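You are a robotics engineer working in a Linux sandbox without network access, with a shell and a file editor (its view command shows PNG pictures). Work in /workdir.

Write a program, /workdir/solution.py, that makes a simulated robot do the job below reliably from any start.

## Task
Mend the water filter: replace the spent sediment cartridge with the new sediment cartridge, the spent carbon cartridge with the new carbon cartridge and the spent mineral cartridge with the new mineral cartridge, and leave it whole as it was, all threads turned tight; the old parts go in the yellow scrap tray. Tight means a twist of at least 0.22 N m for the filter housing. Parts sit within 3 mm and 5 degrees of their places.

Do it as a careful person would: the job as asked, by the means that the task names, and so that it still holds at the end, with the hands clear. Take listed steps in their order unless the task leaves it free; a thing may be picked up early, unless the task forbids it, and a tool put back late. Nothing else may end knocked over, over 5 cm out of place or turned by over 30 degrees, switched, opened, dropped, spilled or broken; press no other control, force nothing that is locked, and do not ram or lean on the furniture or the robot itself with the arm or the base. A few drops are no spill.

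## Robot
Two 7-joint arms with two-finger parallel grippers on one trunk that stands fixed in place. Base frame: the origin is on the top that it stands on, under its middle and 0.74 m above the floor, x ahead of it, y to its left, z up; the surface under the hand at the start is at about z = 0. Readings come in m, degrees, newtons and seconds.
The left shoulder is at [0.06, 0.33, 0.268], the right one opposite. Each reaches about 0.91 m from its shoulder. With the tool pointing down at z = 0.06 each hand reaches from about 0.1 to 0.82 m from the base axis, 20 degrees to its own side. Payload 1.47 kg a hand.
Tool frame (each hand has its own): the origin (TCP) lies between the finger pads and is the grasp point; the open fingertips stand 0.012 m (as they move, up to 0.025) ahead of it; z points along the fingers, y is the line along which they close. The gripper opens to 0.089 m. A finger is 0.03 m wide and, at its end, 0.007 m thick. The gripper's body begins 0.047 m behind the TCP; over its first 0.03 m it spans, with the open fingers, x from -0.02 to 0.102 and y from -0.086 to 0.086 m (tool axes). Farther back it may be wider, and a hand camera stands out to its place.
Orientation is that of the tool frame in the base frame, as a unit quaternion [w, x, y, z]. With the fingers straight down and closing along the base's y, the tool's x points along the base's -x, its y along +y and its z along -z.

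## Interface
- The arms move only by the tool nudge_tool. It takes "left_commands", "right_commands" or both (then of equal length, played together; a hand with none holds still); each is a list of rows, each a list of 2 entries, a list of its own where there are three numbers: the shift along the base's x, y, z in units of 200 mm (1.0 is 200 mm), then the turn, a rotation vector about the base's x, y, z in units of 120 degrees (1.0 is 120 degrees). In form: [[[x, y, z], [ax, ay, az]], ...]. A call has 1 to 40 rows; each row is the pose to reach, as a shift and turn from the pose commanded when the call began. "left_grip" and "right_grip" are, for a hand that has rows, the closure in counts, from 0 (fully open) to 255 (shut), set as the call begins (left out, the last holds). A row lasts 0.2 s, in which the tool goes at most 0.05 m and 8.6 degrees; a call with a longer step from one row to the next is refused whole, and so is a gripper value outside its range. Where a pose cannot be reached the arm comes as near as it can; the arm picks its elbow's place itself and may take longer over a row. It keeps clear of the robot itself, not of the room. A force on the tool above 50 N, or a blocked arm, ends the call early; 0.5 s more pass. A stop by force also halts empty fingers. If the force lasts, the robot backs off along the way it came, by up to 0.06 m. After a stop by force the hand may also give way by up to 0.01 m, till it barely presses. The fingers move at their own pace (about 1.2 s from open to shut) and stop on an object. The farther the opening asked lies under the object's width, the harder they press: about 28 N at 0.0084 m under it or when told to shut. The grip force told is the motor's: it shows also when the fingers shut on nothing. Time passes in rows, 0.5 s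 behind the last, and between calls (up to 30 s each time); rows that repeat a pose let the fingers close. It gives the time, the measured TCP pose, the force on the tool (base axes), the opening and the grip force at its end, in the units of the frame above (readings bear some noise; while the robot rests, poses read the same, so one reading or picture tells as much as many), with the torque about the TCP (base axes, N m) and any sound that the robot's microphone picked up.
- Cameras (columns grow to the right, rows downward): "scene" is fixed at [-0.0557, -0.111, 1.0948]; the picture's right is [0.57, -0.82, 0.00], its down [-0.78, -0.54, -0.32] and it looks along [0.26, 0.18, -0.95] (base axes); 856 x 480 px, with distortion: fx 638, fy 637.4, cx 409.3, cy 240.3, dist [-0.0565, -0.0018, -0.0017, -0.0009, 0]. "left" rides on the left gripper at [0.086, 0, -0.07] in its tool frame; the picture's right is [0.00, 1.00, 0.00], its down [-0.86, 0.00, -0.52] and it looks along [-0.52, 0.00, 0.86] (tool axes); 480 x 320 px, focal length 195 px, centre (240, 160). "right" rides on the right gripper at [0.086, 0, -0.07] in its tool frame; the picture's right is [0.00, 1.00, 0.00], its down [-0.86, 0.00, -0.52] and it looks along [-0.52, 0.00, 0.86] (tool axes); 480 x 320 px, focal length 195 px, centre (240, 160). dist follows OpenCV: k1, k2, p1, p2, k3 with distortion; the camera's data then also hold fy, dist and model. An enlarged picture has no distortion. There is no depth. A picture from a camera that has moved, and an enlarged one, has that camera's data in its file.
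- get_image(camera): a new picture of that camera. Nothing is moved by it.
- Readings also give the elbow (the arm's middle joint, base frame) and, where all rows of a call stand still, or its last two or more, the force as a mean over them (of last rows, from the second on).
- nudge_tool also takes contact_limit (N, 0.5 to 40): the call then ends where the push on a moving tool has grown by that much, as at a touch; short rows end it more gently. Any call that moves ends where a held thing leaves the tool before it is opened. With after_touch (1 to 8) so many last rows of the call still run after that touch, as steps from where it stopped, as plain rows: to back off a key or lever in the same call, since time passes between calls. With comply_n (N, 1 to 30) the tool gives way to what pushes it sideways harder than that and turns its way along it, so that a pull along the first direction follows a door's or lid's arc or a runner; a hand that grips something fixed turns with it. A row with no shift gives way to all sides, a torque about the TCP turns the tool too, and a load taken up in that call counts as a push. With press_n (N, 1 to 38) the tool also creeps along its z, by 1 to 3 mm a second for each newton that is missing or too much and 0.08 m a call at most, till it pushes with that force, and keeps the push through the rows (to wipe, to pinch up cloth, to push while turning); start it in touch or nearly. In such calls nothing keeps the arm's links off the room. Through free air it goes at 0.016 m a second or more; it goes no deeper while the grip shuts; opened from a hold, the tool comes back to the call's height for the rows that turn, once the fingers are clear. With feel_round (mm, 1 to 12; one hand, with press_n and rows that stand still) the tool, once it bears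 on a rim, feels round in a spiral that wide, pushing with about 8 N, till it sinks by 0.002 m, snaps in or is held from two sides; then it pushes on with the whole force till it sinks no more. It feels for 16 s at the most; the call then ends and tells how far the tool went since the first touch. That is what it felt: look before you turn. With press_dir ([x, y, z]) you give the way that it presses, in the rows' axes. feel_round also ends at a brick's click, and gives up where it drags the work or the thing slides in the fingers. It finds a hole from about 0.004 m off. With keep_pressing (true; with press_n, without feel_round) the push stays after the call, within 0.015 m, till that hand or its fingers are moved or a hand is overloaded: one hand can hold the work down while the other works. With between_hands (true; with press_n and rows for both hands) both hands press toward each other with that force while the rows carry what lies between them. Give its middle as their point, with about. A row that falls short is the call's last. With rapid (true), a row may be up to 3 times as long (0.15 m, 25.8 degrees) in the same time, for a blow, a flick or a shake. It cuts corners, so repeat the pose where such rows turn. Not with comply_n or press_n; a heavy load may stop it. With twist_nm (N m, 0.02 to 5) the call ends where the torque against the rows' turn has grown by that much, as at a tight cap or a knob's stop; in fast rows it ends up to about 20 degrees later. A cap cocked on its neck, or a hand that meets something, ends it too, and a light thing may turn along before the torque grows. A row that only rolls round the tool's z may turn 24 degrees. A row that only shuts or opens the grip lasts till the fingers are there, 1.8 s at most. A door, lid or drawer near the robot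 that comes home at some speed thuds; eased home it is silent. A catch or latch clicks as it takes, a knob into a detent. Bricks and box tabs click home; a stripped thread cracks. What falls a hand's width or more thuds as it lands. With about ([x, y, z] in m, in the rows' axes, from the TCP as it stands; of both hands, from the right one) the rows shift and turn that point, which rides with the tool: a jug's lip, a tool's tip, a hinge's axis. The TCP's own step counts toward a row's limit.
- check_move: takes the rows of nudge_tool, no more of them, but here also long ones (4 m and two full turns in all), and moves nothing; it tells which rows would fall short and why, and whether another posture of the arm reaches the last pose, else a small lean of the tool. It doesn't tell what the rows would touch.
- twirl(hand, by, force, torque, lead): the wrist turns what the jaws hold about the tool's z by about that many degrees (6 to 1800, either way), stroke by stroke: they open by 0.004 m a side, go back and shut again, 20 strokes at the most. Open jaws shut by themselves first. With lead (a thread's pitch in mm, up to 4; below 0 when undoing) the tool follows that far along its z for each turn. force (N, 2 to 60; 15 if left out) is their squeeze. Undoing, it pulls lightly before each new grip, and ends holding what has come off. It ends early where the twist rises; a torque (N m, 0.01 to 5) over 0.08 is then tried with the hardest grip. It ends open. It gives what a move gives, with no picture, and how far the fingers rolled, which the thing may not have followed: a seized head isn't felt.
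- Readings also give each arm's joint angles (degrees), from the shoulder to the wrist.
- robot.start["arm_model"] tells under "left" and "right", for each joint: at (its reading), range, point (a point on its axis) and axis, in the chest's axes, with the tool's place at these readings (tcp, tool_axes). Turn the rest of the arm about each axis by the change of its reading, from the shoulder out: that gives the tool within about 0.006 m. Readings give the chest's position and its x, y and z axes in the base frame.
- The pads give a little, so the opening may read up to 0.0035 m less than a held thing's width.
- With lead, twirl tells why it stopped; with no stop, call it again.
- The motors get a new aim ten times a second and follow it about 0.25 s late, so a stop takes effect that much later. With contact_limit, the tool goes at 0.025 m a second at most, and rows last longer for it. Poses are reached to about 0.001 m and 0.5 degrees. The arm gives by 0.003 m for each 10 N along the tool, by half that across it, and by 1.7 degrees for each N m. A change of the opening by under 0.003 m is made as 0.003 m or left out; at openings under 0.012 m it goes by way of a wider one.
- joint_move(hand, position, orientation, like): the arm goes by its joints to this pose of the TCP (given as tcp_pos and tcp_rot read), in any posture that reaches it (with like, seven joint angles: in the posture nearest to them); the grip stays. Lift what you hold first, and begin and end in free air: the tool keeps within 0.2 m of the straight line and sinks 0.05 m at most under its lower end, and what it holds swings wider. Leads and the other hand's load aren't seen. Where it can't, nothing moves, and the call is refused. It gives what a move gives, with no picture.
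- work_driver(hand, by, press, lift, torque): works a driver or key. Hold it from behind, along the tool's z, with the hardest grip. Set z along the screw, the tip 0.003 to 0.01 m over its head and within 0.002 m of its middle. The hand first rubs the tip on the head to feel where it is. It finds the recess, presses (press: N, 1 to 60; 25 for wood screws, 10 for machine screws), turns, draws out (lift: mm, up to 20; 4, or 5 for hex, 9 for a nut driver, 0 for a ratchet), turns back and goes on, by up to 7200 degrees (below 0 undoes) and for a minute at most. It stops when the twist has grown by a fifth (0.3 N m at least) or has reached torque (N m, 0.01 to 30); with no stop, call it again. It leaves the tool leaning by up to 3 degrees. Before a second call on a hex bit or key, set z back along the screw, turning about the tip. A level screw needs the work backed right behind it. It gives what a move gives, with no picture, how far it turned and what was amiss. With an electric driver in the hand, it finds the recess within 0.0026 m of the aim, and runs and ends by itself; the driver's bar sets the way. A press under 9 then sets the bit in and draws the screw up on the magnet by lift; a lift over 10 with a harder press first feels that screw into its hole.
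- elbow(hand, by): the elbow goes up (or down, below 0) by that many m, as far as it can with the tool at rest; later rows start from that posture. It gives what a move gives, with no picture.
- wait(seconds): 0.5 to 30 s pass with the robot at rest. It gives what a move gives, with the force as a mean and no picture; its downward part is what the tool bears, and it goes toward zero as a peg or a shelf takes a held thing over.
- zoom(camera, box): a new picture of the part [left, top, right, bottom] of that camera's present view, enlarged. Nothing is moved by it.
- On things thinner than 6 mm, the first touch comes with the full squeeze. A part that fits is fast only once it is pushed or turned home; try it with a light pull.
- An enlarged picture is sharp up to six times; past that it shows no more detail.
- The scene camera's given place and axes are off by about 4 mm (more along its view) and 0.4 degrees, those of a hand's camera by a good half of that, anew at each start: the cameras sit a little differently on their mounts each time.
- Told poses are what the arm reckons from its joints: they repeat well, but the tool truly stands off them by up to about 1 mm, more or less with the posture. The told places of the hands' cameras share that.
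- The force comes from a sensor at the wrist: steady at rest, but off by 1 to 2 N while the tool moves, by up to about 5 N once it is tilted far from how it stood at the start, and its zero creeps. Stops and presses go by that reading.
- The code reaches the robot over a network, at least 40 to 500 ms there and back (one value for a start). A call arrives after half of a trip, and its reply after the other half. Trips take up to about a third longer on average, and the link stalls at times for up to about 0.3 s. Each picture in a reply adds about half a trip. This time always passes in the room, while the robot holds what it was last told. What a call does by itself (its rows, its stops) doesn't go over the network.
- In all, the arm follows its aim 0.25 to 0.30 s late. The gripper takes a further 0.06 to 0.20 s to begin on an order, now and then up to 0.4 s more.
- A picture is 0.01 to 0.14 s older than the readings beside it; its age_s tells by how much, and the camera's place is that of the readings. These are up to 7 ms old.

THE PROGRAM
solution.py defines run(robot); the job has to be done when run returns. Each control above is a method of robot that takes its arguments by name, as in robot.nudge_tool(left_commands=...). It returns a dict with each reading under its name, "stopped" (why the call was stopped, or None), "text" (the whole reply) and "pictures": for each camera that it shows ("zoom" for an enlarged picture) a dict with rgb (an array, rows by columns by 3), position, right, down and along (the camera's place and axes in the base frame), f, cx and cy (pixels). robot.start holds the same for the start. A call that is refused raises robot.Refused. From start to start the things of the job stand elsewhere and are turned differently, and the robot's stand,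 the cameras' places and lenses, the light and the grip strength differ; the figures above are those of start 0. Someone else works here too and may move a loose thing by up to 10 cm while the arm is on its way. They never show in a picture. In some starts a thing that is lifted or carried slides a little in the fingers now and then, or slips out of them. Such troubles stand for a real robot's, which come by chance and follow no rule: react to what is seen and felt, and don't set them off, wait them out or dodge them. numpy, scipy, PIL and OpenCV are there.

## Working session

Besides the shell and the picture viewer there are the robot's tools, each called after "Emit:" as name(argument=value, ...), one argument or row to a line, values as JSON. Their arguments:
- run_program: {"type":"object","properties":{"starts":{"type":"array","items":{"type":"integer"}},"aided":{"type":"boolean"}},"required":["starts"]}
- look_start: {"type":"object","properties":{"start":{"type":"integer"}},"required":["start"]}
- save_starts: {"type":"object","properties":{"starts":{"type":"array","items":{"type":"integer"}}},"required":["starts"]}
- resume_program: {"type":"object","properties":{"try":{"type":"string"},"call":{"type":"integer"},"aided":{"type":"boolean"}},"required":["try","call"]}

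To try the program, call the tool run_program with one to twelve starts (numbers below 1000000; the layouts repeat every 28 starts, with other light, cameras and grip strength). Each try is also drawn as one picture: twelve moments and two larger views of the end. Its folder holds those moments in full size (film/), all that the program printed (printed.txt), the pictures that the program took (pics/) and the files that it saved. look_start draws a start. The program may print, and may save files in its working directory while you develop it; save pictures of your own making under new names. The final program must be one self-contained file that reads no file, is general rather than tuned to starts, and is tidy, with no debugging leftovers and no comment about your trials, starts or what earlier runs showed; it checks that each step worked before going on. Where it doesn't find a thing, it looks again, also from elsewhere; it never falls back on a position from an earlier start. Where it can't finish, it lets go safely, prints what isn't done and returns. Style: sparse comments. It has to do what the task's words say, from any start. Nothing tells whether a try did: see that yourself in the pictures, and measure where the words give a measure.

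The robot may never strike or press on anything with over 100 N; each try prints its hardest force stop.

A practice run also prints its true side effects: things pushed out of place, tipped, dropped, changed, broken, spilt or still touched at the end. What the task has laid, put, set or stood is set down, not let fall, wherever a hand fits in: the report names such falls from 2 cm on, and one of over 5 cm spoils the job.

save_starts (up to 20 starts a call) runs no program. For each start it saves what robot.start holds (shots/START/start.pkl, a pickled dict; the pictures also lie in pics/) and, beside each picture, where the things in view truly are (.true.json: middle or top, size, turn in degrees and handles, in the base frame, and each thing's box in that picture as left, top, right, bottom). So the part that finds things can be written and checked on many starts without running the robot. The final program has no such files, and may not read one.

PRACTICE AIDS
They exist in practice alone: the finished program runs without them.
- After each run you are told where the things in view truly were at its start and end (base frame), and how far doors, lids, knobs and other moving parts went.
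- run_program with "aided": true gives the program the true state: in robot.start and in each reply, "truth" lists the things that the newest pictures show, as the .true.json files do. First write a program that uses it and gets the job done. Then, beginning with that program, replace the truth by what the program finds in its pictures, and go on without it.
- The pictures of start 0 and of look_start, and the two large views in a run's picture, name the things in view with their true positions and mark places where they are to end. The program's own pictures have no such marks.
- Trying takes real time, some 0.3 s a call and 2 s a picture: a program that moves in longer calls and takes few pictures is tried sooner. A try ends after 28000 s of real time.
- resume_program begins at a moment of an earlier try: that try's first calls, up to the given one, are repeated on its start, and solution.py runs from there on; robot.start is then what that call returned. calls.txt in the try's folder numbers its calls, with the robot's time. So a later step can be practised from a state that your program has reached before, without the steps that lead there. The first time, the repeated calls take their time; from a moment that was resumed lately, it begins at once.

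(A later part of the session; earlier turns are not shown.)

View /workdir/pics/a.png

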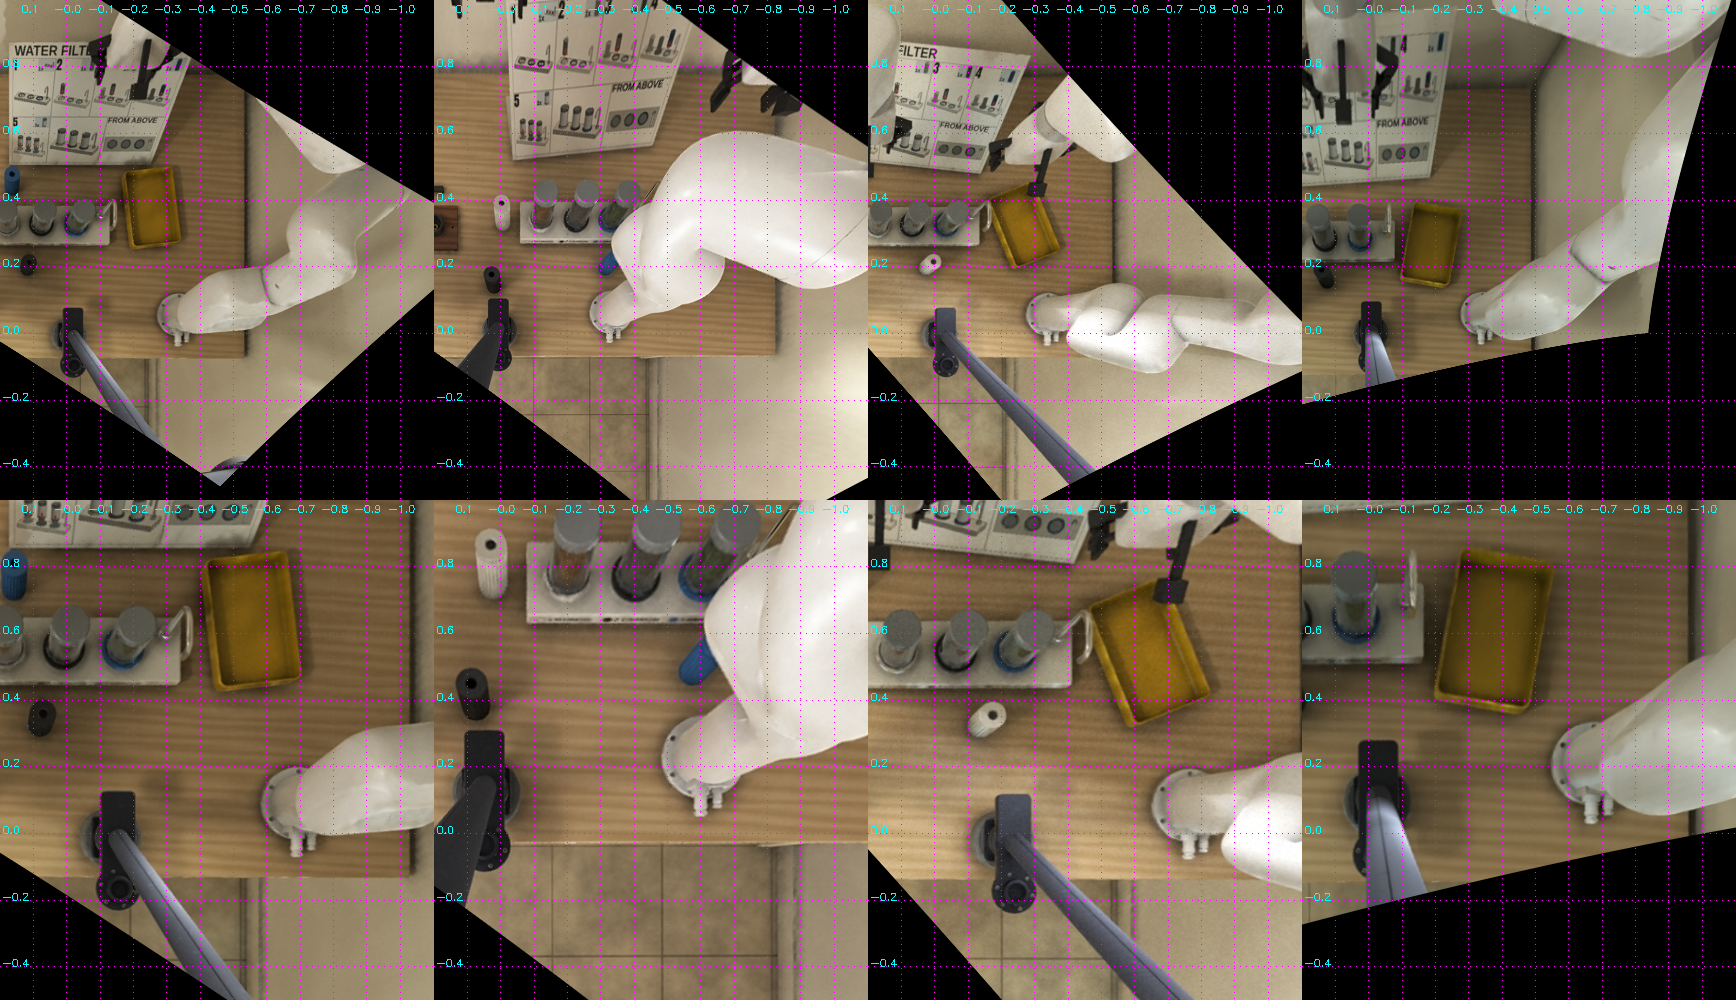

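```bash
cd /workdir && ls && ls src runs && cat src/a_head.py src/b_hand.py src/dev_survey.py && cat layouts.txt
```

```text
data
exp_lib.py
layouts.txt
mont.py
pics
runs
shots
solution.py
src
start0
vis_util.py
runs:
003_start4
004_start4
005_start4
006_start4
007_start4
008_start20
009_start1
009_start2

src:
a_head.py
b_hand.py
dev_survey.py
"""Replace the three cartridges of the water filter and scrap the spent ones."""
from collections import namedtuple

import cv2
import numpy as np
from scipy import ndimage, optimize
from scipy.spatial.transform import Rotation

# ---------------------------------------------------------------- hands

# yaw turns the downward tool about z and is not wrapped; pitch raises the camera's side.
Pose = namedtuple("Pose", "pos yaw pitch")
FULL_GAP = 0.0889
TWIST_RANGE = (50.0, 310.0)


class Failed(Exception):
    pass


def pose(x, y, z, yaw, pitch=0.0):
    return Pose(np.array([x, y, z], float), float(yaw), float(pitch))


def at_height(p, z):
    return pose(p.pos[0], p.pos[1], z, p.yaw, p.pitch)


def turn_of(p):
    return Rotation.from_euler("ZY", [p.yaw, 180.0 + p.pitch], degrees=True)


def wrap(angle):
    return (angle + 180.0) % 360.0 - 180.0


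def heading(angle):
    return np.array([np.cos(np.radians(angle)), np.sin(np.radians(angle))])


def angle_of(v):
    return np.degrees(np.arctan2(v[1], v[0]))


def dist(a, b):
    return float(np.linalg.norm(np.subtract(a, b)))


class Hand:
    """One arm. Its twist (yaw less the bearing from its column) stays clear of the wrist's ends."""

    def __init__(self, robot, name):
        self.robot, self.name = robot, name
        self.side = 1.0 if name == "left" else -1.0
        self.column = np.array(robot.start["arm_model"][name]["point"][0][:2])
        self.reply = robot.start
        self.pose = self.measured()
        self.mount = np.zeros(6)

    def read(self, key):
        return np.array(self.reply[f"{self.name}_{key}"], float)

    @property
    def gap(self):
        return float(self.read("finger_gap"))

    def bearing(self, xy):
        return angle_of(np.asarray(xy)[:2] - self.column)

    def radius(self, xy):
        return dist(np.asarray(xy)[:2], self.column)

    def yaw_at(self, xy, twist):
        return self.bearing(xy) + self.side * twist

    def measured(self):
        pos, (w, x, y, z) = self.read("tcp_pos"), self.read("tcp_rot")
        axes = Rotation.from_quat([x, y, z, w]).as_matrix()
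        yaw = angle_of(axes[:2, 1]) - 90.0
        near = self.yaw_at(pos, 180.0 + self.read("joint angles")[6])
        pitch = np.degrees(np.arctan2(axes[2, 0], -axes[2, 2]))
        return Pose(pos, near + wrap(yaw - near), pitch)

    def rows(self, poses):
        back = turn_of(self.pose).inv()
        return [[((p.pos - self.pose.pos) / 0.2).tolist(),
                 ((turn_of(p) * back).as_rotvec(degrees=True) / 120.0).tolist()] for p in poses]

    def play(self, poses, gap=None, **options):
        """Sends poses as rows; False if the hand was stopped or fell short."""
        if gap is not None:
            options[f"{self.name}_grip"] = int(round(255 * (1 - min(gap, FULL_GAP) / FULL_GAP)))
        for i in range(0, len(poses), 40):
            part = poses[i:i + 40]
            self.reply = self.robot.nudge_tool(**{f"{self.name}_commands": self.rows(part)}, **options)
            now = self.measured()
            if self.reply["stopped"] or dist(now.pos, part[-1].pos) > 0.006:
                self.pose = now
                return False
            self.pose = part[-1]
        return True

    def move(self, *stops, step=0.035, turn=8.0, **options):
        """Goes through the stops in straight lines, easing in and out."""
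        points = np.array([[*p.pos, p.yaw, p.pitch] for p in (self.pose, *stops)])
        legs = np.diff(points, axis=0)
        cost = np.maximum(np.linalg.norm(legs[:, :3], axis=1) / step, np.hypot(legs[:, 3], legs[:, 4]) / turn)
        marks = np.concatenate([[0.0], np.cumsum(cost + 1e-9)])
        count = int(np.ceil(marks[-1])) + 2
        pace = np.minimum(1.0, np.minimum(np.arange(1, count + 1), np.arange(count, 0, -1)) / 2.5)
        pace = pace if pace.sum() >= marks[-1] else np.insert(pace, count // 2, 1.0)
        times = np.cumsum(pace) / pace.sum() * marks[-1]
        path = np.column_stack([np.interp(times, marks, c) for c in points.T])
        return self.play([pose(*row) for row in path], **options)

    def grip(self, gap):
        self.play([self.pose], gap=gap)
        return self.gap

    def route(self, start, goal, height):
        """Stops that rise to the height, swing round the own column and sink to the goal."""
        a, b = at_height(start, max(height, start.pos[2])), at_height(goal, max(height, goal.pos[2]))
        twists = [p.yaw - self.bearing(p.pos) for p in (a, b)]
        nearest = min(self.radius(a.pos), self.radius(b.pos), 0.24)
        stops = [a]
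        for t in np.linspace(0, 1, 7)[1:-1]:
            pos = a.pos + t * (b.pos - a.pos)
            pos[:2] = self.column + max(nearest, self.radius(pos)) * heading(self.bearing(pos))
            yaw = self.bearing(pos) + twists[0] + t * (twists[1] - twists[0])
            stops.append(Pose(pos, yaw, a.pitch + t * (b.pitch - a.pitch)))
        return stops + [b, goal]

    def travel(self, goal, height, **options):
        return self.move(*self.route(self.pose, goal, height), **options)

    def reaches(self, stops):
        try:
            reply = self.robot.check_move(**{f"{self.name}_commands": self.rows(stops)})
        except self.robot.Refused:
            return False
        return "short" not in reply["text"]

import pickle
def run(robot):
    L,R=Hand(robot,'left'),Hand(robot,'right')
    shots=[]; truth={}
    def shot(h,tag,box=None):
        r=robot.get_image(camera=h.name) if box is None else robot.zoom(camera=h.name,box=box)
        p=dict(list(r['pictures'].values())[0]); p['hand']=h.name; p['tag']=tag; p['pose']=tuple(h.measured()); shots.append(p)
        for t in r.get('truth',[]):
            if 'centre' in t: truth[(t['name'],tuple(t['centre']))]=t
    def log(h,ok): print(h.name,ok,np.round(h.pose.pos,3),round(h.pose.yaw),h.read('elbow'),h.read('joint angles'),h.reply['stopped'])
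    def rest(h):
        xy=(0.30,0.36*h.side); log(h,h.travel(pose(*xy,0.40,h.yaw_at(xy,180)),0.38))
    for h in (R,L): log(h,None); rest(h)
    for h in (L,R):
        for x,y,yaw in ((0.30,0.33,90),(0.30,0.33,270),(0.32,0.06,210),(0.32,0.06,60)):
            log(h,h.travel(pose(x,y*h.side,0.37,yaw*h.side),0.37)); shot(h,'survey')
        rest(h)
    hs=sorted([k[1] for k in truth if k[0]=='filter housing'],key=lambda c:-c[1])
    for h,c in ((L,hs[0]),(R,hs[2])):
        for tw in (60,180,300):
            log(h,h.travel(pose(c[0],c[1],0.235,h.yaw_at(c,tw)),0.235)); shot(h,'calib')
        rest(h)
    pickle.dump(dict(shots=shots,truth=list(truth.values())),open('survey.pkl','wb'))
--- 0 [0.3662, 0.1388, 0.3642] [0.4388, -0.1467, 0.2821] [0.0001, 0.0, 0.2679] [-0.0557 -0.111   1.0948]
    new sediment cartridge [0.275, 0.272, 0.05] [0.043, 0.041, 0.1] 168.0 0
    new carbon cartridge [0.204, 0.124, 0.05] [0.043, 0.041, 0.1] 22.0 0
    new mineral cartridge [0.156, 0.258, 0.05] [0.043, 0.041, 0.1] -35.0 0
    filter housing [0.32, 0.08, 0.091] [0.058, 0.058, 0.122] -90.0 0
    filter housing [0.32, -0.02, 0.091] [0.058, 0.058, 0.122] -90.0 0
    filter housing [0.32, -0.12, 0.091] [0.058, 0.058, 0.122] -90.0 0
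    spent sediment cartridge [0.32, 0.08, 0.08] [0.043, 0.041, 0.1] -90.0 0
    spent carbon cartridge [0.32, -0.02, 0.08] [0.043, 0.041, 0.1] -90.0 0
    spent mineral cartridge [0.32, -0.12, 0.08] [0.043, 0.041, 0.1] -90.0 0
    water filter leaflet [0.575, 0.017, 0.133] [0.42, 0.193, 0.265] -104.0 0
    water filter base [0.32, -0.04, 0.088] [0.36, 0.11, 0.176] -90.0 0
    yellow scrap tray [0.344, -0.37, 0.018] [0.14, 0.22, 0.035] -100.0 0
    mill top board [0.31, 0.39, 0.017] [0.13, 0.13, 0.034] -90.0 0
--- 1 [0.3799, 0.3938, 0.3762] [0.3905, 0.0288, 0.3039] [-0.0001, 0.0, 0.2678] [-0.0794 -0.1623  1.0702]
    new sediment cartridge [0.246, 0.369, 0.05] [0.043, 0.041, 0.1] -92.0 0
    new carbon cartridge [0.318, 0.338, 0.05] [0.043, 0.041, 0.1] -86.0 0
    new mineral cartridge [0.076, 0.128, 0.05] [0.043, 0.041, 0.1] 125.0 0
    filter housing [0.22, 0.23, 0.091] [0.058, 0.058, 0.122] -90.0 0
    filter housing [0.22, 0.13, 0.091] [0.058, 0.058, 0.122] -90.0 0
    filter housing [0.22, 0.03, 0.091] [0.058, 0.058, 0.122] -90.0 0
    spent sediment cartridge [0.22, 0.23, 0.08] [0.043, 0.041, 0.1] -90.0 0
    spent carbon cartridge [0.22, 0.13, 0.08] [0.043, 0.041, 0.1] -90.0 0
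    spent mineral cartridge [0.22, 0.03, 0.08] [0.043, 0.041, 0.1] -90.0 0
    water filter leaflet [0.517, 0.22, 0.133] [0.42, 0.193, 0.265] -81.0 0
    water filter base [0.22, 0.11, 0.088] [0.36, 0.11, 0.176] -90.0 0
    yellow scrap tray [0.303, -0.212, 0.018] [0.14, 0.22, 0.035] -82.0 0
    spindle bridge [0.325, 0.57, 0.01] [0.106, 0.018, 0.019] -90.0 0
    mill top board [0.21, 0.54, 0.017] [0.13, 0.13, 0.034] -90.0 0
--- 2 [0.4628, -0.0006, 0.3763] [0.397, -0.4699, 0.2928] [0.0001, 0.0001, 0.268] [-0.1109 -0.0358  0.7845]
    new sediment cartridge [0.325, -0.009, 0.05] [0.043, 0.041, 0.1] 114.0 0
    new carbon cartridge [0.139, 0.017, 0.05] [0.043, 0.041, 0.1] -46.0 0
    new mineral cartridge [0.193, -0.315, 0.05] [0.043, 0.041, 0.1] -34.0 0
    filter housing [0.32, -0.12, 0.091] [0.058, 0.058, 0.122] -90.0 0
    filter housing [0.32, -0.22, 0.091] [0.058, 0.058, 0.122] -90.0 0
    filter housing [0.32, -0.32, 0.091] [0.058, 0.058, 0.122] -90.0 0
    spent sediment cartridge [0.32, -0.12, 0.08] [0.043, 0.041, 0.1] -90.0 0
    spent carbon cartridge [0.32, -0.22, 0.08] [0.043, 0.041, 0.1] -90.0 0
    spent mineral cartridge [0.32, -0.32, 0.08] [0.043, 0.041, 0.1] -90.0 0
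    yellow scrap tray [0.244, -0.517, 0.018] [0.14, 0.22, 0.035] -88.0 0
    water filter base [0.32, -0.24, 0.088] [0.36, 0.11, 0.176] -90.0 0
    water filter leaflet [0.632, -0.237, 0.133] [0.42, 0.193, 0.265] -84.0 0
    spindle bridge [0.425, 0.22, 0.01] [0.106, 0.018, 0.019] -90.0 0
    mill top board [0.31, 0.19, 0.017] [0.13, 0.13, 0.034] -90.0 0
--- 3 [0.3878, -0.0524, 0.3224] [0.3577, -0.5315, 0.3361] [-0.0, -0.0002, 0.268] [-0.1074 -0.0464  0.7935]
    new sediment cartridge [0.12, 0.028, 0.05] [0.043, 0.041, 0.1] 39.0 0
    new carbon cartridge [0.389, 0.081, 0.05] [0.043, 0.041, 0.1] 89.0 0
    new mineral cartridge [0.394, -0.013, 0.05] [0.043, 0.041, 0.1] -168.0 0
    filter housing [0.32, -0.12, 0.091] [0.058, 0.058, 0.122] -90.0 0
    filter housing [0.32, -0.22, 0.091] [0.058, 0.058, 0.122] -90.0 0
    filter housing [0.32, -0.32, 0.091] [0.058, 0.058, 0.122] -90.0 0
    spent sediment cartridge [0.32, -0.12, 0.08] [0.043, 0.041, 0.1] -90.0 0
    spent carbon cartridge [0.32, -0.22, 0.08] [0.043, 0.041, 0.1] -90.0 0
    spent mineral cartridge [0.32, -0.32, 0.08] [0.043, 0.041, 0.1] -90.0 0
    water filter leaflet [0.58, -0.167, 0.133] [0.42, 0.193, 0.265] -91.0 0
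    yellow scrap tray [0.209, -0.525, 0.018] [0.14, 0.22, 0.035] -82.0 0
    water filter base [0.32, -0.24, 0.088] [0.36, 0.11, 0.176] -90.0 0
    mill top board [0.31, 0.19, 0.017] [0.13, 0.13, 0.034] -90.0 0
    spindle bridge [0.425, 0.22, 0.01] [0.106, 0.018, 0.019] -90.0 0
--- 4 [0.3587, 0.2924, 0.3453] [0.5256, -0.0575, 0.3427] [0.0001, 0.0001, 0.2679] [0.008 0.174 1.052]
    new sediment cartridge [0.207, 0.341, 0.05] [0.043, 0.041, 0.1] 113.0 0
    new carbon cartridge [0.197, 0.119, 0.05] [0.043, 0.041, 0.1] 22.0 0
    new mineral cartridge [0.435, 0.165, 0.05] [0.043, 0.041, 0.1] 138.0 0
    filter housing [0.32, 0.18, 0.091] [0.058, 0.058, 0.122] -90.0 0
    filter housing [0.32, 0.08, 0.091] [0.058, 0.058, 0.122] -90.0 0
    filter housing [0.32, -0.02, 0.091] [0.058, 0.058, 0.122] -90.0 0
    spent sediment cartridge [0.32, 0.18, 0.08] [0.043, 0.041, 0.1] -90.0 0
    spent carbon cartridge [0.32, 0.08, 0.08] [0.043, 0.041, 0.1] -90.0 0
    spent mineral cartridge [0.32, -0.02, 0.08] [0.043, 0.041, 0.1] -90.0 0
    water filter leaflet [0.601, -0.036, 0.133] [0.42, 0.193, 0.265] -90.0 0
    mill top board [0.31, 0.49, 0.017] [0.13, 0.13, 0.034] -90.0 0
    water filter base [0.32, 0.06, 0.088] [0.36, 0.11, 0.176] -90.0 0
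    yellow scrap tray [0.371, -0.242, 0.018] [0.14, 0.22, 0.035] -83.0 0
    spindle bridge [0.425, 0.52, 0.01] [0.106, 0.018, 0.019] -90.0 0
    mill back wall [0.29, 0.595, 0.031] [0.089, 0.012, 0.062] 0.0 0
--- 5 [0.3829, 0.0828, 0.3669] [0.3703, -0.2775, 0.3247] [0.0001, -0.0002, 0.268] [-0.0749 -0.4129  1.0302]
    new sediment cartridge [0.195, -0.093, 0.05] [0.043, 0.041, 0.1] -136.0 0
    new carbon cartridge [0.419, 0.112, 0.05] [0.043, 0.041, 0.1] -177.0 0
    new mineral cartridge [0.025, 0.115, 0.05] [0.043, 0.041, 0.1] -10.0 0
    filter housing [0.32, 0.08, 0.091] [0.058, 0.058, 0.122] -90.0 0
    filter housing [0.32, -0.02, 0.091] [0.058, 0.058, 0.122] -90.0 0
    filter housing [0.32, -0.12, 0.091] [0.058, 0.058, 0.122] -90.0 0
    spent sediment cartridge [0.32, 0.08, 0.08] [0.043, 0.041, 0.1] -90.0 0
    spent carbon cartridge [0.32, -0.02, 0.08] [0.043, 0.041, 0.1] -90.0 0
    spent mineral cartridge [0.32, -0.12, 0.08] [0.043, 0.041, 0.1] -90.0 0
    yellow scrap tray [0.343, -0.353, 0.018] [0.14, 0.22, 0.035] -112.0 0
    water filter base [0.32, -0.04, 0.088] [0.36, 0.11, 0.176] -90.0 0
    water filter leaflet [0.62, -0.062, 0.133] [0.42, 0.193, 0.265] -81.0 0
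--- 6 [0.3554, 0.1651, 0.3317] [0.3476, -0.1809, 0.3615] [0.0002, 0.0001, 0.2679] [0.0289 0.2249 1.0169]
    new sediment cartridge [0.155, 0.241, 0.05] [0.043, 0.041, 0.1] 95.0 0
    new carbon cartridge [0.44, 0.023, 0.05] [0.043, 0.041, 0.1] 89.0 0
    new mineral cartridge [0.381, 0.191, 0.05] [0.043, 0.041, 0.1] 27.0 0
    filter housing [0.32, 0.08, 0.091] [0.058, 0.058, 0.122] -90.0 0
    filter housing [0.32, -0.02, 0.091] [0.058, 0.058, 0.122] -90.0 0
    filter housing [0.32, -0.12, 0.091] [0.058, 0.058, 0.122] -90.0 0
    spent sediment cartridge [0.32, 0.08, 0.08] [0.043, 0.041, 0.1] -90.0 0
    spent carbon cartridge [0.32, -0.02, 0.08] [0.043, 0.041, 0.1] -90.0 0
    spent mineral cartridge [0.32, -0.12, 0.08] [0.043, 0.041, 0.1] -90.0 0
    water filter base [0.32, -0.04, 0.088] [0.36, 0.11, 0.176] -90.0 0
    yellow scrap tray [0.28, -0.351, 0.018] [0.14, 0.22, 0.035] -80.0 0
    mill top board [0.31, 0.39, 0.017] [0.13, 0.13, 0.034] -90.0 0
    water filter leaflet [0.639, -0.092, 0.133] [0.42, 0.193, 0.265] -87.0 0
    spindle bridge [0.425, 0.42, 0.01] [0.106, 0.018, 0.019] -90.0 0
--- 7 [0.3175, -0.0383, 0.3817] [0.392, -0.5067, 0.2983] [0.0, -0.0, 0.2681] [-0.1025 -0.0382  0.7922]
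    new sediment cartridge [0.213, -0.186, 0.05] [0.043, 0.041, 0.1] -153.0 0
    new carbon cartridge [0.423, -0.292, 0.05] [0.043, 0.041, 0.1] -104.0 0
    new mineral cartridge [0.417, -0.151, 0.05] [0.043, 0.041, 0.1] 70.0 0
    filter housing [0.32, -0.12, 0.091] [0.058, 0.058, 0.122] -90.0 0
    filter housing [0.32, -0.22, 0.091] [0.058, 0.058, 0.122] -90.0 0
< truncated lines 301-410 >
...0.13, 0.034] -90.0 0
    yellow scrap tray [0.272, -0.196, 0.018] [0.14, 0.22, 0.035] -79.0 0
    spindle bridge [0.425, 0.57, 0.01] [0.106, 0.018, 0.019] -90.0 0
    mill back wall [0.29, 0.645, 0.031] [0.089, 0.012, 0.062] 0.0 0
--- 15 [0.3452, 0.1846, 0.3689] [0.3851, -0.0708, 0.3753] [0.0001, -0.0002, 0.2678] [-0.081   0.091   1.3628]
    new sediment cartridge [0.414, 0.092, 0.05] [0.043, 0.041, 0.1] -165.0 0
    new carbon cartridge [0.203, 0.3, 0.05] [0.043, 0.041, 0.1] -86.0 0
    new mineral cartridge [0.201, 0.138, 0.05] [0.043, 0.041, 0.1] -150.0 0
    filter housing [0.32, 0.18, 0.091] [0.058, 0.058, 0.122] -90.0 0
    filter housing [0.32, 0.08, 0.091] [0.058, 0.058, 0.122] -90.0 0
    filter housing [0.32, -0.02, 0.091] [0.058, 0.058, 0.122] -90.0 0
    spent sediment cartridge [0.32, 0.18, 0.08] [0.043, 0.041, 0.1] -90.0 0
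    spent carbon cartridge [0.32, 0.08, 0.08] [0.043, 0.041, 0.1] -90.0 0
    spent mineral cartridge [0.32, -0.02, 0.08] [0.043, 0.041, 0.1] -90.0 0
    water filter base [0.32, 0.06, 0.088] [0.36, 0.11, 0.176] -90.0 0
    water filter leaflet [0.591, 0.113, 0.133] [0.42, 0.193, 0.265] -80.0 0
    yellow scrap tray [0.299, -0.241, 0.018] [0.14, 0.22, 0.035] -106.0 0
--- 16 [0.3874, 0.0573, 0.2931] [0.3564, -0.3576, 0.3409] [-0.0, 0.0, 0.2678] [-0.0983 -0.018   0.7875]
    new sediment cartridge [0.317, 0.167, 0.05] [0.043, 0.041, 0.1] 20.0 0
    new carbon cartridge [0.115, -0.012, 0.05] [0.043, 0.041, 0.1] -93.0 0
    new mineral cartridge [0.549, 0.09, 0.05] [0.043, 0.041, 0.1] -178.0 0
    filter housing [0.32, -0.02, 0.091] [0.058, 0.058, 0.122] -90.0 0
    filter housing [0.32, -0.12, 0.091] [0.058, 0.058, 0.122] -90.0 0
    filter housing [0.32, -0.22, 0.091] [0.058, 0.058, 0.122] -90.0 0
    spent sediment cartridge [0.32, -0.02, 0.08] [0.043, 0.041, 0.1] -90.0 0
    spent carbon cartridge [0.32, -0.12, 0.08] [0.043, 0.041, 0.1] -90.0 0
    spent mineral cartridge [0.32, -0.22, 0.08] [0.043, 0.041, 0.1] -90.0 0
    water filter base [0.32, -0.14, 0.088] [0.36, 0.11, 0.176] -90.0 0
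    yellow scrap tray [0.25, -0.443, 0.018] [0.14, 0.22, 0.035] -104.0 0
    mill top board [0.31, 0.29, 0.017] [0.13, 0.13, 0.034] -90.0 0
    spindle bridge [0.425, 0.32, 0.01] [0.106, 0.018, 0.019] -90.0 0
    water filter leaflet [0.613, -0.198, 0.133] [0.42, 0.193, 0.265] -87.0 0
    mill back wall [0.29, 0.395, 0.031] [0.089, 0.012, 0.062] 0.0 0
--- 17 [0.3774, 0.1044, 0.2935] [0.4046, -0.2237, 0.3334] [-0.0001, -0.0001, 0.2681] [-0.0234 -0.3021  1.0493]
    new sediment cartridge [0.429, 0.021, 0.05] [0.043, 0.041, 0.1] -91.0 0
    new carbon cartridge [0.248, 0.184, 0.05] [0.043, 0.041, 0.1] -10.0 0
    new mineral cartridge [0.171, -0.04, 0.05] [0.043, 0.041, 0.1] -134.0 0
    filter housing [0.32, 0.08, 0.091] [0.058, 0.058, 0.122] -90.0 0
    filter housing [0.32, -0.02, 0.091] [0.058, 0.058, 0.122] -90.0 0
    filter housing [0.32, -0.12, 0.091] [0.058, 0.058, 0.122] -90.0 0
    spent sediment cartridge [0.32, 0.08, 0.08] [0.043, 0.041, 0.1] -90.0 0
    spent carbon cartridge [0.32, -0.02, 0.08] [0.043, 0.041, 0.1] -90.0 0
    spent mineral cartridge [0.32, -0.12, 0.08] [0.043, 0.041, 0.1] -90.0 0
    water filter leaflet [0.587, 0.058, 0.133] [0.42, 0.193, 0.265] -90.0 0
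    water filter base [0.32, -0.04, 0.088] [0.36, 0.11, 0.176] -90.0 0
    yellow scrap tray [0.405, -0.336, 0.018] [0.14, 0.22, 0.035] -97.0 0
    mill top board [0.31, 0.39, 0.017] [0.13, 0.13, 0.034] -90.0 0
    spindle bridge [0.425, 0.42, 0.01] [0.106, 0.018, 0.019] -90.0 0
--- 18 [0.4318, 0.1664, 0.2813] [0.3332, -0.206, 0.3699] [0.0001, 0.0001, 0.2681] [-0.1344 -0.1789  1.0429]
    new sediment cartridge [0.157, -0.062, 0.05] [0.043, 0.041, 0.1] -62.0 0
    new carbon cartridge [0.105, 0.166, 0.05] [0.043, 0.041, 0.1] 86.0 0
    new mineral cartridge [0.375, 0.253, 0.05] [0.043, 0.041, 0.1] -53.0 0
    filter housing [0.32, 0.08, 0.091] [0.058, 0.058, 0.122] -90.0 0
    filter housing [0.32, -0.02, 0.091] [0.058, 0.058, 0.122] -90.0 0
    filter housing [0.32, -0.12, 0.091] [0.058, 0.058, 0.122] -90.0 0
    spent sediment cartridge [0.32, 0.08, 0.08] [0.043, 0.041, 0.1] -90.0 0
    spent carbon cartridge [0.32, -0.02, 0.08] [0.043, 0.041, 0.1] -90.0 0
    spent mineral cartridge [0.32, -0.12, 0.08] [0.043, 0.041, 0.1] -90.0 0
    water filter leaflet [0.568, -0.021, 0.133] [0.42, 0.193, 0.265] -86.0 0
    water filter base [0.32, -0.04, 0.088] [0.36, 0.11, 0.176] -90.0 0
    spindle bridge [0.425, 0.42, 0.01] [0.106, 0.018, 0.019] -90.0 0
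    mill top board [0.31, 0.39, 0.017] [0.13, 0.13, 0.034] -90.0 0
    yellow scrap tray [0.305, -0.347, 0.018] [0.14, 0.22, 0.035] -112.0 0
    mill back wall [0.29, 0.495, 0.031] [0.089, 0.012, 0.062] 0.0 0
--- 19 [0.3585, 0.2927, 0.315] [0.3877, -0.0577, 0.2808] [-0.0002, -0.0001, 0.268] [-0.0312  0.1285  1.0473]
    new sediment cartridge [0.171, 0.142, 0.05] [0.043, 0.041, 0.1] -112.0 0
    new carbon cartridge [0.356, 0.341, 0.05] [0.043, 0.041, 0.1] 49.0 0
    new mineral cartridge [0.461, 0.388, 0.05] [0.043, 0.041, 0.1] -61.0 0
    filter housing [0.32, 0.18, 0.091] [0.058, 0.058, 0.122] -90.0 0
    filter housing [0.32, 0.08, 0.091] [0.058, 0.058, 0.122] -90.0 0
    filter housing [0.32, -0.02, 0.091] [0.058, 0.058, 0.122] -90.0 0
    spent sediment cartridge [0.32, 0.18, 0.08] [0.043, 0.041, 0.1] -90.0 0
    spent carbon cartridge [0.32, 0.08, 0.08] [0.043, 0.041, 0.1] -90.0 0
    spent mineral cartridge [0.32, -0.02, 0.08] [0.043, 0.041, 0.1] -90.0 0
    water filter base [0.32, 0.06, 0.088] [0.36, 0.11, 0.176] -90.0 0
    water filter leaflet [0.626, 0.027, 0.133] [0.42, 0.193, 0.265] -96.0 0
    yellow scrap tray [0.305, -0.237, 0.018] [0.14, 0.22, 0.035] -102.0 0
    mill top board [0.31, 0.49, 0.017] [0.13, 0.13, 0.034] -90.0 0
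    spindle bridge [0.425, 0.52, 0.01] [0.106, 0.018, 0.019] -90.0 0
    mill back wall [0.29, 0.595, 0.031] [0.089, 0.012, 0.062] 0.0 0
--- 20 [0.4161, 0.3208, 0.273] [0.3902, -0.0329, 0.3071] [-0.0, 0.0, 0.2681] [0.0242 0.813  0.4473]
    new sediment cartridge [0.274, 0.34, 0.05] [0.043, 0.041, 0.1] 111.0 0
    new carbon cartridge [0.176, 0.115, 0.05] [0.043, 0.041, 0.1] 19.0 0
    new mineral cartridge [0.399, 0.362, 0.05] [0.043, 0.041, 0.1] 29.0 0
    filter housing [0.32, 0.18, 0.091] [0.058, 0.058, 0.122] -90.0 0
    filter housing [0.32, 0.08, 0.091] [0.058, 0.058, 0.122] -90.0 0
    filter housing [0.32, -0.02, 0.091] [0.058, 0.058, 0.122] -90.0 0
    spent sediment cartridge [0.32, 0.18, 0.08] [0.043, 0.041, 0.1] -90.0 0
    spent carbon cartridge [0.32, 0.08, 0.08] [0.043, 0.041, 0.1] -90.0 0
    spent mineral cartridge [0.32, -0.02, 0.08] [0.043, 0.041, 0.1] -90.0 0
    water filter base [0.32, 0.06, 0.088] [0.36, 0.11, 0.176] -90.0 0
    spindle bridge [0.425, 0.52, 0.01] [0.106, 0.018, 0.019] -90.0 0
    mill top board [0.31, 0.49, 0.017] [0.13, 0.13, 0.034] -90.0 0
    water filter leaflet [0.648, 0.105, 0.133] [0.42, 0.193, 0.265] -86.0 0
    mill back wall [0.29, 0.595, 0.031] [0.089, 0.012, 0.062] 0.0 0
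    yellow scrap tray [0.281, -0.272, 0.018] [0.14, 0.22, 0.035] -69.0 0
--- 21 [0.3755, 0.2698, 0.3004] [0.4492, -0.1104, 0.2748] [0.0001, -0.0002, 0.2679] [ 0.0183 -0.1331  1.0396]
    new sediment cartridge [0.154, 0.115, 0.05] [0.043, 0.041, 0.1] -74.0 0
    new carbon cartridge [0.36, 0.366, 0.05] [0.043, 0.041, 0.1] 59.0 0
    new mineral cartridge [0.168, 0.258, 0.05] [0.043, 0.041, 0.1] 7.0 0
    filter housing [0.32, 0.18, 0.091] [0.058, 0.058, 0.122] -90.0 0
    filter housing [0.32, 0.08, 0.091] [0.058, 0.058, 0.122] -90.0 0
    filter housing [0.32, -0.02, 0.091] [0.058, 0.058, 0.122] -90.0 0
    spent sediment cartridge [0.32, 0.18, 0.08] [0.043, 0.041, 0.1] -90.0 0
    spent carbon cartridge [0.32, 0.08, 0.08] [0.043, 0.041, 0.1] -90.0 0
    spent mineral cartridge [0.32, -0.02, 0.08] [0.043, 0.041, 0.1] -90.0 0
    water filter leaflet [0.63, 0.008, 0.133] [0.42, 0.193, 0.265] -89.0 0
    yellow scrap tray [0.325, -0.228, 0.018] [0.14, 0.22, 0.035] -89.0 0
    water filter base [0.32, 0.06, 0.088] [0.36, 0.11, 0.176] -90.0 0
    mill top board [0.31, 0.49, 0.017] [0.13, 0.13, 0.034] -90.0 0
    spindle bridge [0.425, 0.52, 0.01] [0.106, 0.018, 0.019] -90.0 0
    mill back wall [0.29, 0.595, 0.031] [0.089, 0.012, 0.062] 0.0 0
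--- 22 [0.3344, 0.4482, 0.3822] [0.3889, 0.0471, 0.2941] [-0.0001, -0.0001, 0.2681] [ 0.0282 -0.0099  1.1025]
    new sediment cartridge [0.076, 0.197, 0.05] [0.043, 0.041, 0.1] 158.0 0
    new carbon cartridge [0.38, 0.155, 0.05] [0.043, 0.041, 0.1] 14.0 0
    new mineral cartridge [0.22, 0.408, 0.05] [0.043, 0.041, 0.1] 159.0 0
    filter housing [0.27, 0.23, 0.091] [0.058, 0.058, 0.122] -90.0 0
    filter housing [0.27, 0.13, 0.091] [0.058, 0.058, 0.122] -90.0 0
    filter housing [0.27, 0.03, 0.091] [0.058, 0.058, 0.122] -90.0 0
    spent sediment cartridge [0.27, 0.23, 0.08] [0.043, 0.041, 0.1] -90.0 0
    spent carbon cartridge [0.27, 0.13, 0.08] [0.043, 0.041, 0.1] -90.0 0
    spent mineral cartridge [0.27, 0.03, 0.08] [0.043, 0.041, 0.1] -90.0 0
    water filter base [0.27, 0.11, 0.088] [0.36, 0.11, 0.176] -90.0 0
    water filter leaflet [0.56, 0.25, 0.133] [0.42, 0.193, 0.265] -81.0 0
    mill top board [0.26, 0.54, 0.017] [0.13, 0.13, 0.034] -90.0 0
    spindle bridge [0.375, 0.57, 0.01] [0.106, 0.018, 0.019] -90.0 0
    yellow scrap tray [0.251, -0.207, 0.018] [0.14, 0.22, 0.035] -108.0 0
    mill back wall [0.24, 0.645, 0.031] [0.089, 0.012, 0.062] 0.0 0
--- 23 [0.3601, 0.154, 0.362] [0.4295, -0.1726, 0.2755] [-0.0, 0.0002, 0.268] [ 0.0554 -0.0731  1.0299]
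    new sediment cartridge [0.143, 0.129, 0.05] [0.043, 0.041, 0.1] 130.0 0
    new carbon cartridge [0.068, 0.174, 0.05] [0.043, 0.041, 0.1] -68.0 0
    new mineral cartridge [0.389, 0.216, 0.05] [0.043, 0.041, 0.1] 154.0 0
    filter housing [0.32, 0.08, 0.091] [0.058, 0.058, 0.122] -90.0 0
    filter housing [0.32, -0.02, 0.091] [0.058, 0.058, 0.122] -90.0 0
    filter housing [0.32, -0.12, 0.091] [0.058, 0.058, 0.122] -90.0 0
    spent sediment cartridge [0.32, 0.08, 0.08] [0.043, 0.041, 0.1] -90.0 0
    spent carbon cartridge [0.32, -0.02, 0.08] [0.043, 0.041, 0.1] -90.0 0
    spent mineral cartridge [0.32, -0.12, 0.08] [0.043, 0.041, 0.1] -90.0 0
    water filter base [0.32, -0.04, 0.088] [0.36, 0.11, 0.176] -90.0 0
    water filter leaflet [0.631, 0.001, 0.133] [0.42, 0.193, 0.265] -85.0 0
    yellow scrap tray [0.282, -0.333, 0.018] [0.14, 0.22, 0.035] -93.0 0
    mill top board [0.31, 0.39, 0.017] [0.13, 0.13, 0.034] -90.0 0
    spindle bridge [0.425, 0.42, 0.01] [0.106, 0.018, 0.019] -90.0 0
--- 24 [0.4624, 0.0134, 0.3357] [0.4369, -0.415, 0.2955] [-0.0002, -0.0001, 0.2678] [0.1171 0.0465 1.0554]
    new sediment cartridge [0.481, 0.04, 0.05] [0.043, 0.041, 0.1] -98.0 0
    new carbon cartridge [0.446, -0.173, 0.05] [0.043, 0.041, 0.1] -24.0 0
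    new mineral cartridge [0.191, 0.034, 0.05] [0.043, 0.041, 0.1] -95.0 0
    filter housing [0.32, -0.02, 0.091] [0.058, 0.058, 0.122] -90.0 0
    filter housing [0.32, -0.12, 0.091] [0.058, 0.058, 0.122] -90.0 0
    filter housing [0.32, -0.22, 0.091] [0.058, 0.058, 0.122] -90.0 0
    spent sediment cartridge [0.32, -0.02, 0.08] [0.043, 0.041, 0.1] -90.0 0
    spent carbon cartridge [0.32, -0.12, 0.08] [0.043, 0.041, 0.1] -90.0 0
    spent mineral cartridge [0.32, -0.22, 0.08] [0.043, 0.041, 0.1] -90.0 0
    water filter leaflet [0.639, -0.034, 0.133] [0.42, 0.193, 0.265] -93.0 0
    yellow scrap tray [0.257, -0.442, 0.018] [0.14, 0.22, 0.035] -83.0 0
    water filter base [0.32, -0.14, 0.088] [0.36, 0.11, 0.176] -90.0 0
--- 25 [0.3851, -0.0703, 0.3206] [0.3497, -0.5095, 0.3821] [-0.0001, 0.0, 0.2679] [-0.1043 -0.0465  0.7963]
    new sediment cartridge [0.311, 0.0, 0.05] [0.043, 0.041, 0.1] 130.0 0
    new carbon cartridge [0.172, -0.184, 0.05] [0.043, 0.041, 0.1] 116.0 0
    new mineral cartridge [0.471, -0.178, 0.05] [0.043, 0.041, 0.1] 103.0 0
    filter housing [0.32, -0.12, 0.091] [0.058, 0.058, 0.122] -90.0 0
    filter housing [0.32, -0.22, 0.091] [0.058, 0.058, 0.122] -90.0 0
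    filter housing [0.32, -0.32, 0.091] [0.058, 0.058, 0.122] -90.0 0
    spent sediment cartridge [0.32, -0.12, 0.08] [0.043, 0.041, 0.1] -90.0 0
    spent carbon cartridge [0.32, -0.22, 0.08] [0.043, 0.041, 0.1] -90.0 0
    spent mineral cartridge [0.32, -0.32, 0.08] [0.043, 0.041, 0.1] -90.0 0
    water filter leaflet [0.64, -0.135, 0.133] [0.42, 0.193, 0.265] -85.0 0
    water filter base [0.32, -0.24, 0.088] [0.36, 0.11, 0.176] -90.0 0
    yellow scrap tray [0.241, -0.564, 0.018] [0.14, 0.22, 0.035] -115.0 0
    mill top board [0.31, 0.19, 0.017] [0.13, 0.13, 0.034] -90.0 0
    spindle bridge [0.425, 0.22, 0.01] [0.106, 0.018, 0.019] -90.0 0
--- 26 [0.3619, 0.2887, 0.3823] [0.4621, -0.0171, 0.3134] [-0.0001, 0.0001, 0.2681] [ 0.0368 -0.0896  1.0193]
    new sediment cartridge [0.238, 0.306, 0.05] [0.043, 0.041, 0.1] 30.0 0
    new carbon cartridge [0.128, 0.166, 0.05] [0.043, 0.041, 0.1] 134.0 0
    new mineral cartridge [0.353, 0.311, 0.05] [0.043, 0.041, 0.1] -133.0 0
    filter housing [0.32, 0.18, 0.091] [0.058, 0.058, 0.122] -90.0 0
    filter housing [0.32, 0.08, 0.091] [0.058, 0.058, 0.122] -90.0 0
    filter housing [0.32, -0.02, 0.091] [0.058, 0.058, 0.122] -90.0 0
    spent sediment cartridge [0.32, 0.18, 0.08] [0.043, 0.041, 0.1] -90.0 0
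    spent carbon cartridge [0.32, 0.08, 0.08] [0.043, 0.041, 0.1] -90.0 0
    spent mineral cartridge [0.32, -0.02, 0.08] [0.043, 0.041, 0.1] -90.0 0
    water filter leaflet [0.622, 0.057, 0.133] [0.42, 0.193, 0.265] -78.0 0
    water filter base [0.32, 0.06, 0.088] [0.36, 0.11, 0.176] -90.0 0
    mill top board [0.31, 0.49, 0.017] [0.13, 0.13, 0.034] -90.0 0
    yellow scrap tray [0.27, -0.255, 0.018] [0.14, 0.22, 0.035] -67.0 0
    spindle bridge [0.425, 0.52, 0.01] [0.106, 0.018, 0.019] -90.0 0
--- 27 [0.4552, -0.0838, 0.2961] [0.3715, -0.3949, 0.2986] [-0.0001, -0.0, 0.2681] [-0.1015 -0.0245  0.7868]
    new sediment cartridge [0.12, -0.095, 0.05] [0.043, 0.041, 0.1] -64.0 0
    new carbon cartridge [0.286, -0.017, 0.05] [0.043, 0.041, 0.1] -98.0 0
    new mineral cartridge [0.295, 0.073, 0.05] [0.043, 0.041, 0.1] 3.0 0
    filter housing [0.32, -0.12, 0.091] [0.058, 0.058, 0.122] -90.0 0
    filter housing [0.32, -0.22, 0.091] [0.058, 0.058, 0.122] -90.0 0
    filter housing [0.32, -0.32, 0.091] [0.058, 0.058, 0.122] -90.0 0
    spent sediment cartridge [0.32, -0.12, 0.08] [0.043, 0.041, 0.1] -90.0 0
    spent carbon cartridge [0.32, -0.22, 0.08] [0.043, 0.041, 0.1] -90.0 0
    spent mineral cartridge [0.32, -0.32, 0.08] [0.043, 0.041, 0.1] -90.0 0
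    water filter leaflet [0.601, -0.236, 0.133] [0.42, 0.193, 0.265] -74.0 0
    water filter base [0.32, -0.24, 0.088] [0.36, 0.11, 0.176] -90.0 0
    yellow scrap tray [0.216, -0.545, 0.018] [0.14, 0.22, 0.035] -97.0 0
    spindle bridge [0.425, 0.22, 0.01] [0.106, 0.018, 0.019] -90.0 0
    mill top board [0.31, 0.19, 0.017] [0.13, 0.13, 0.034] -90.0 0
```

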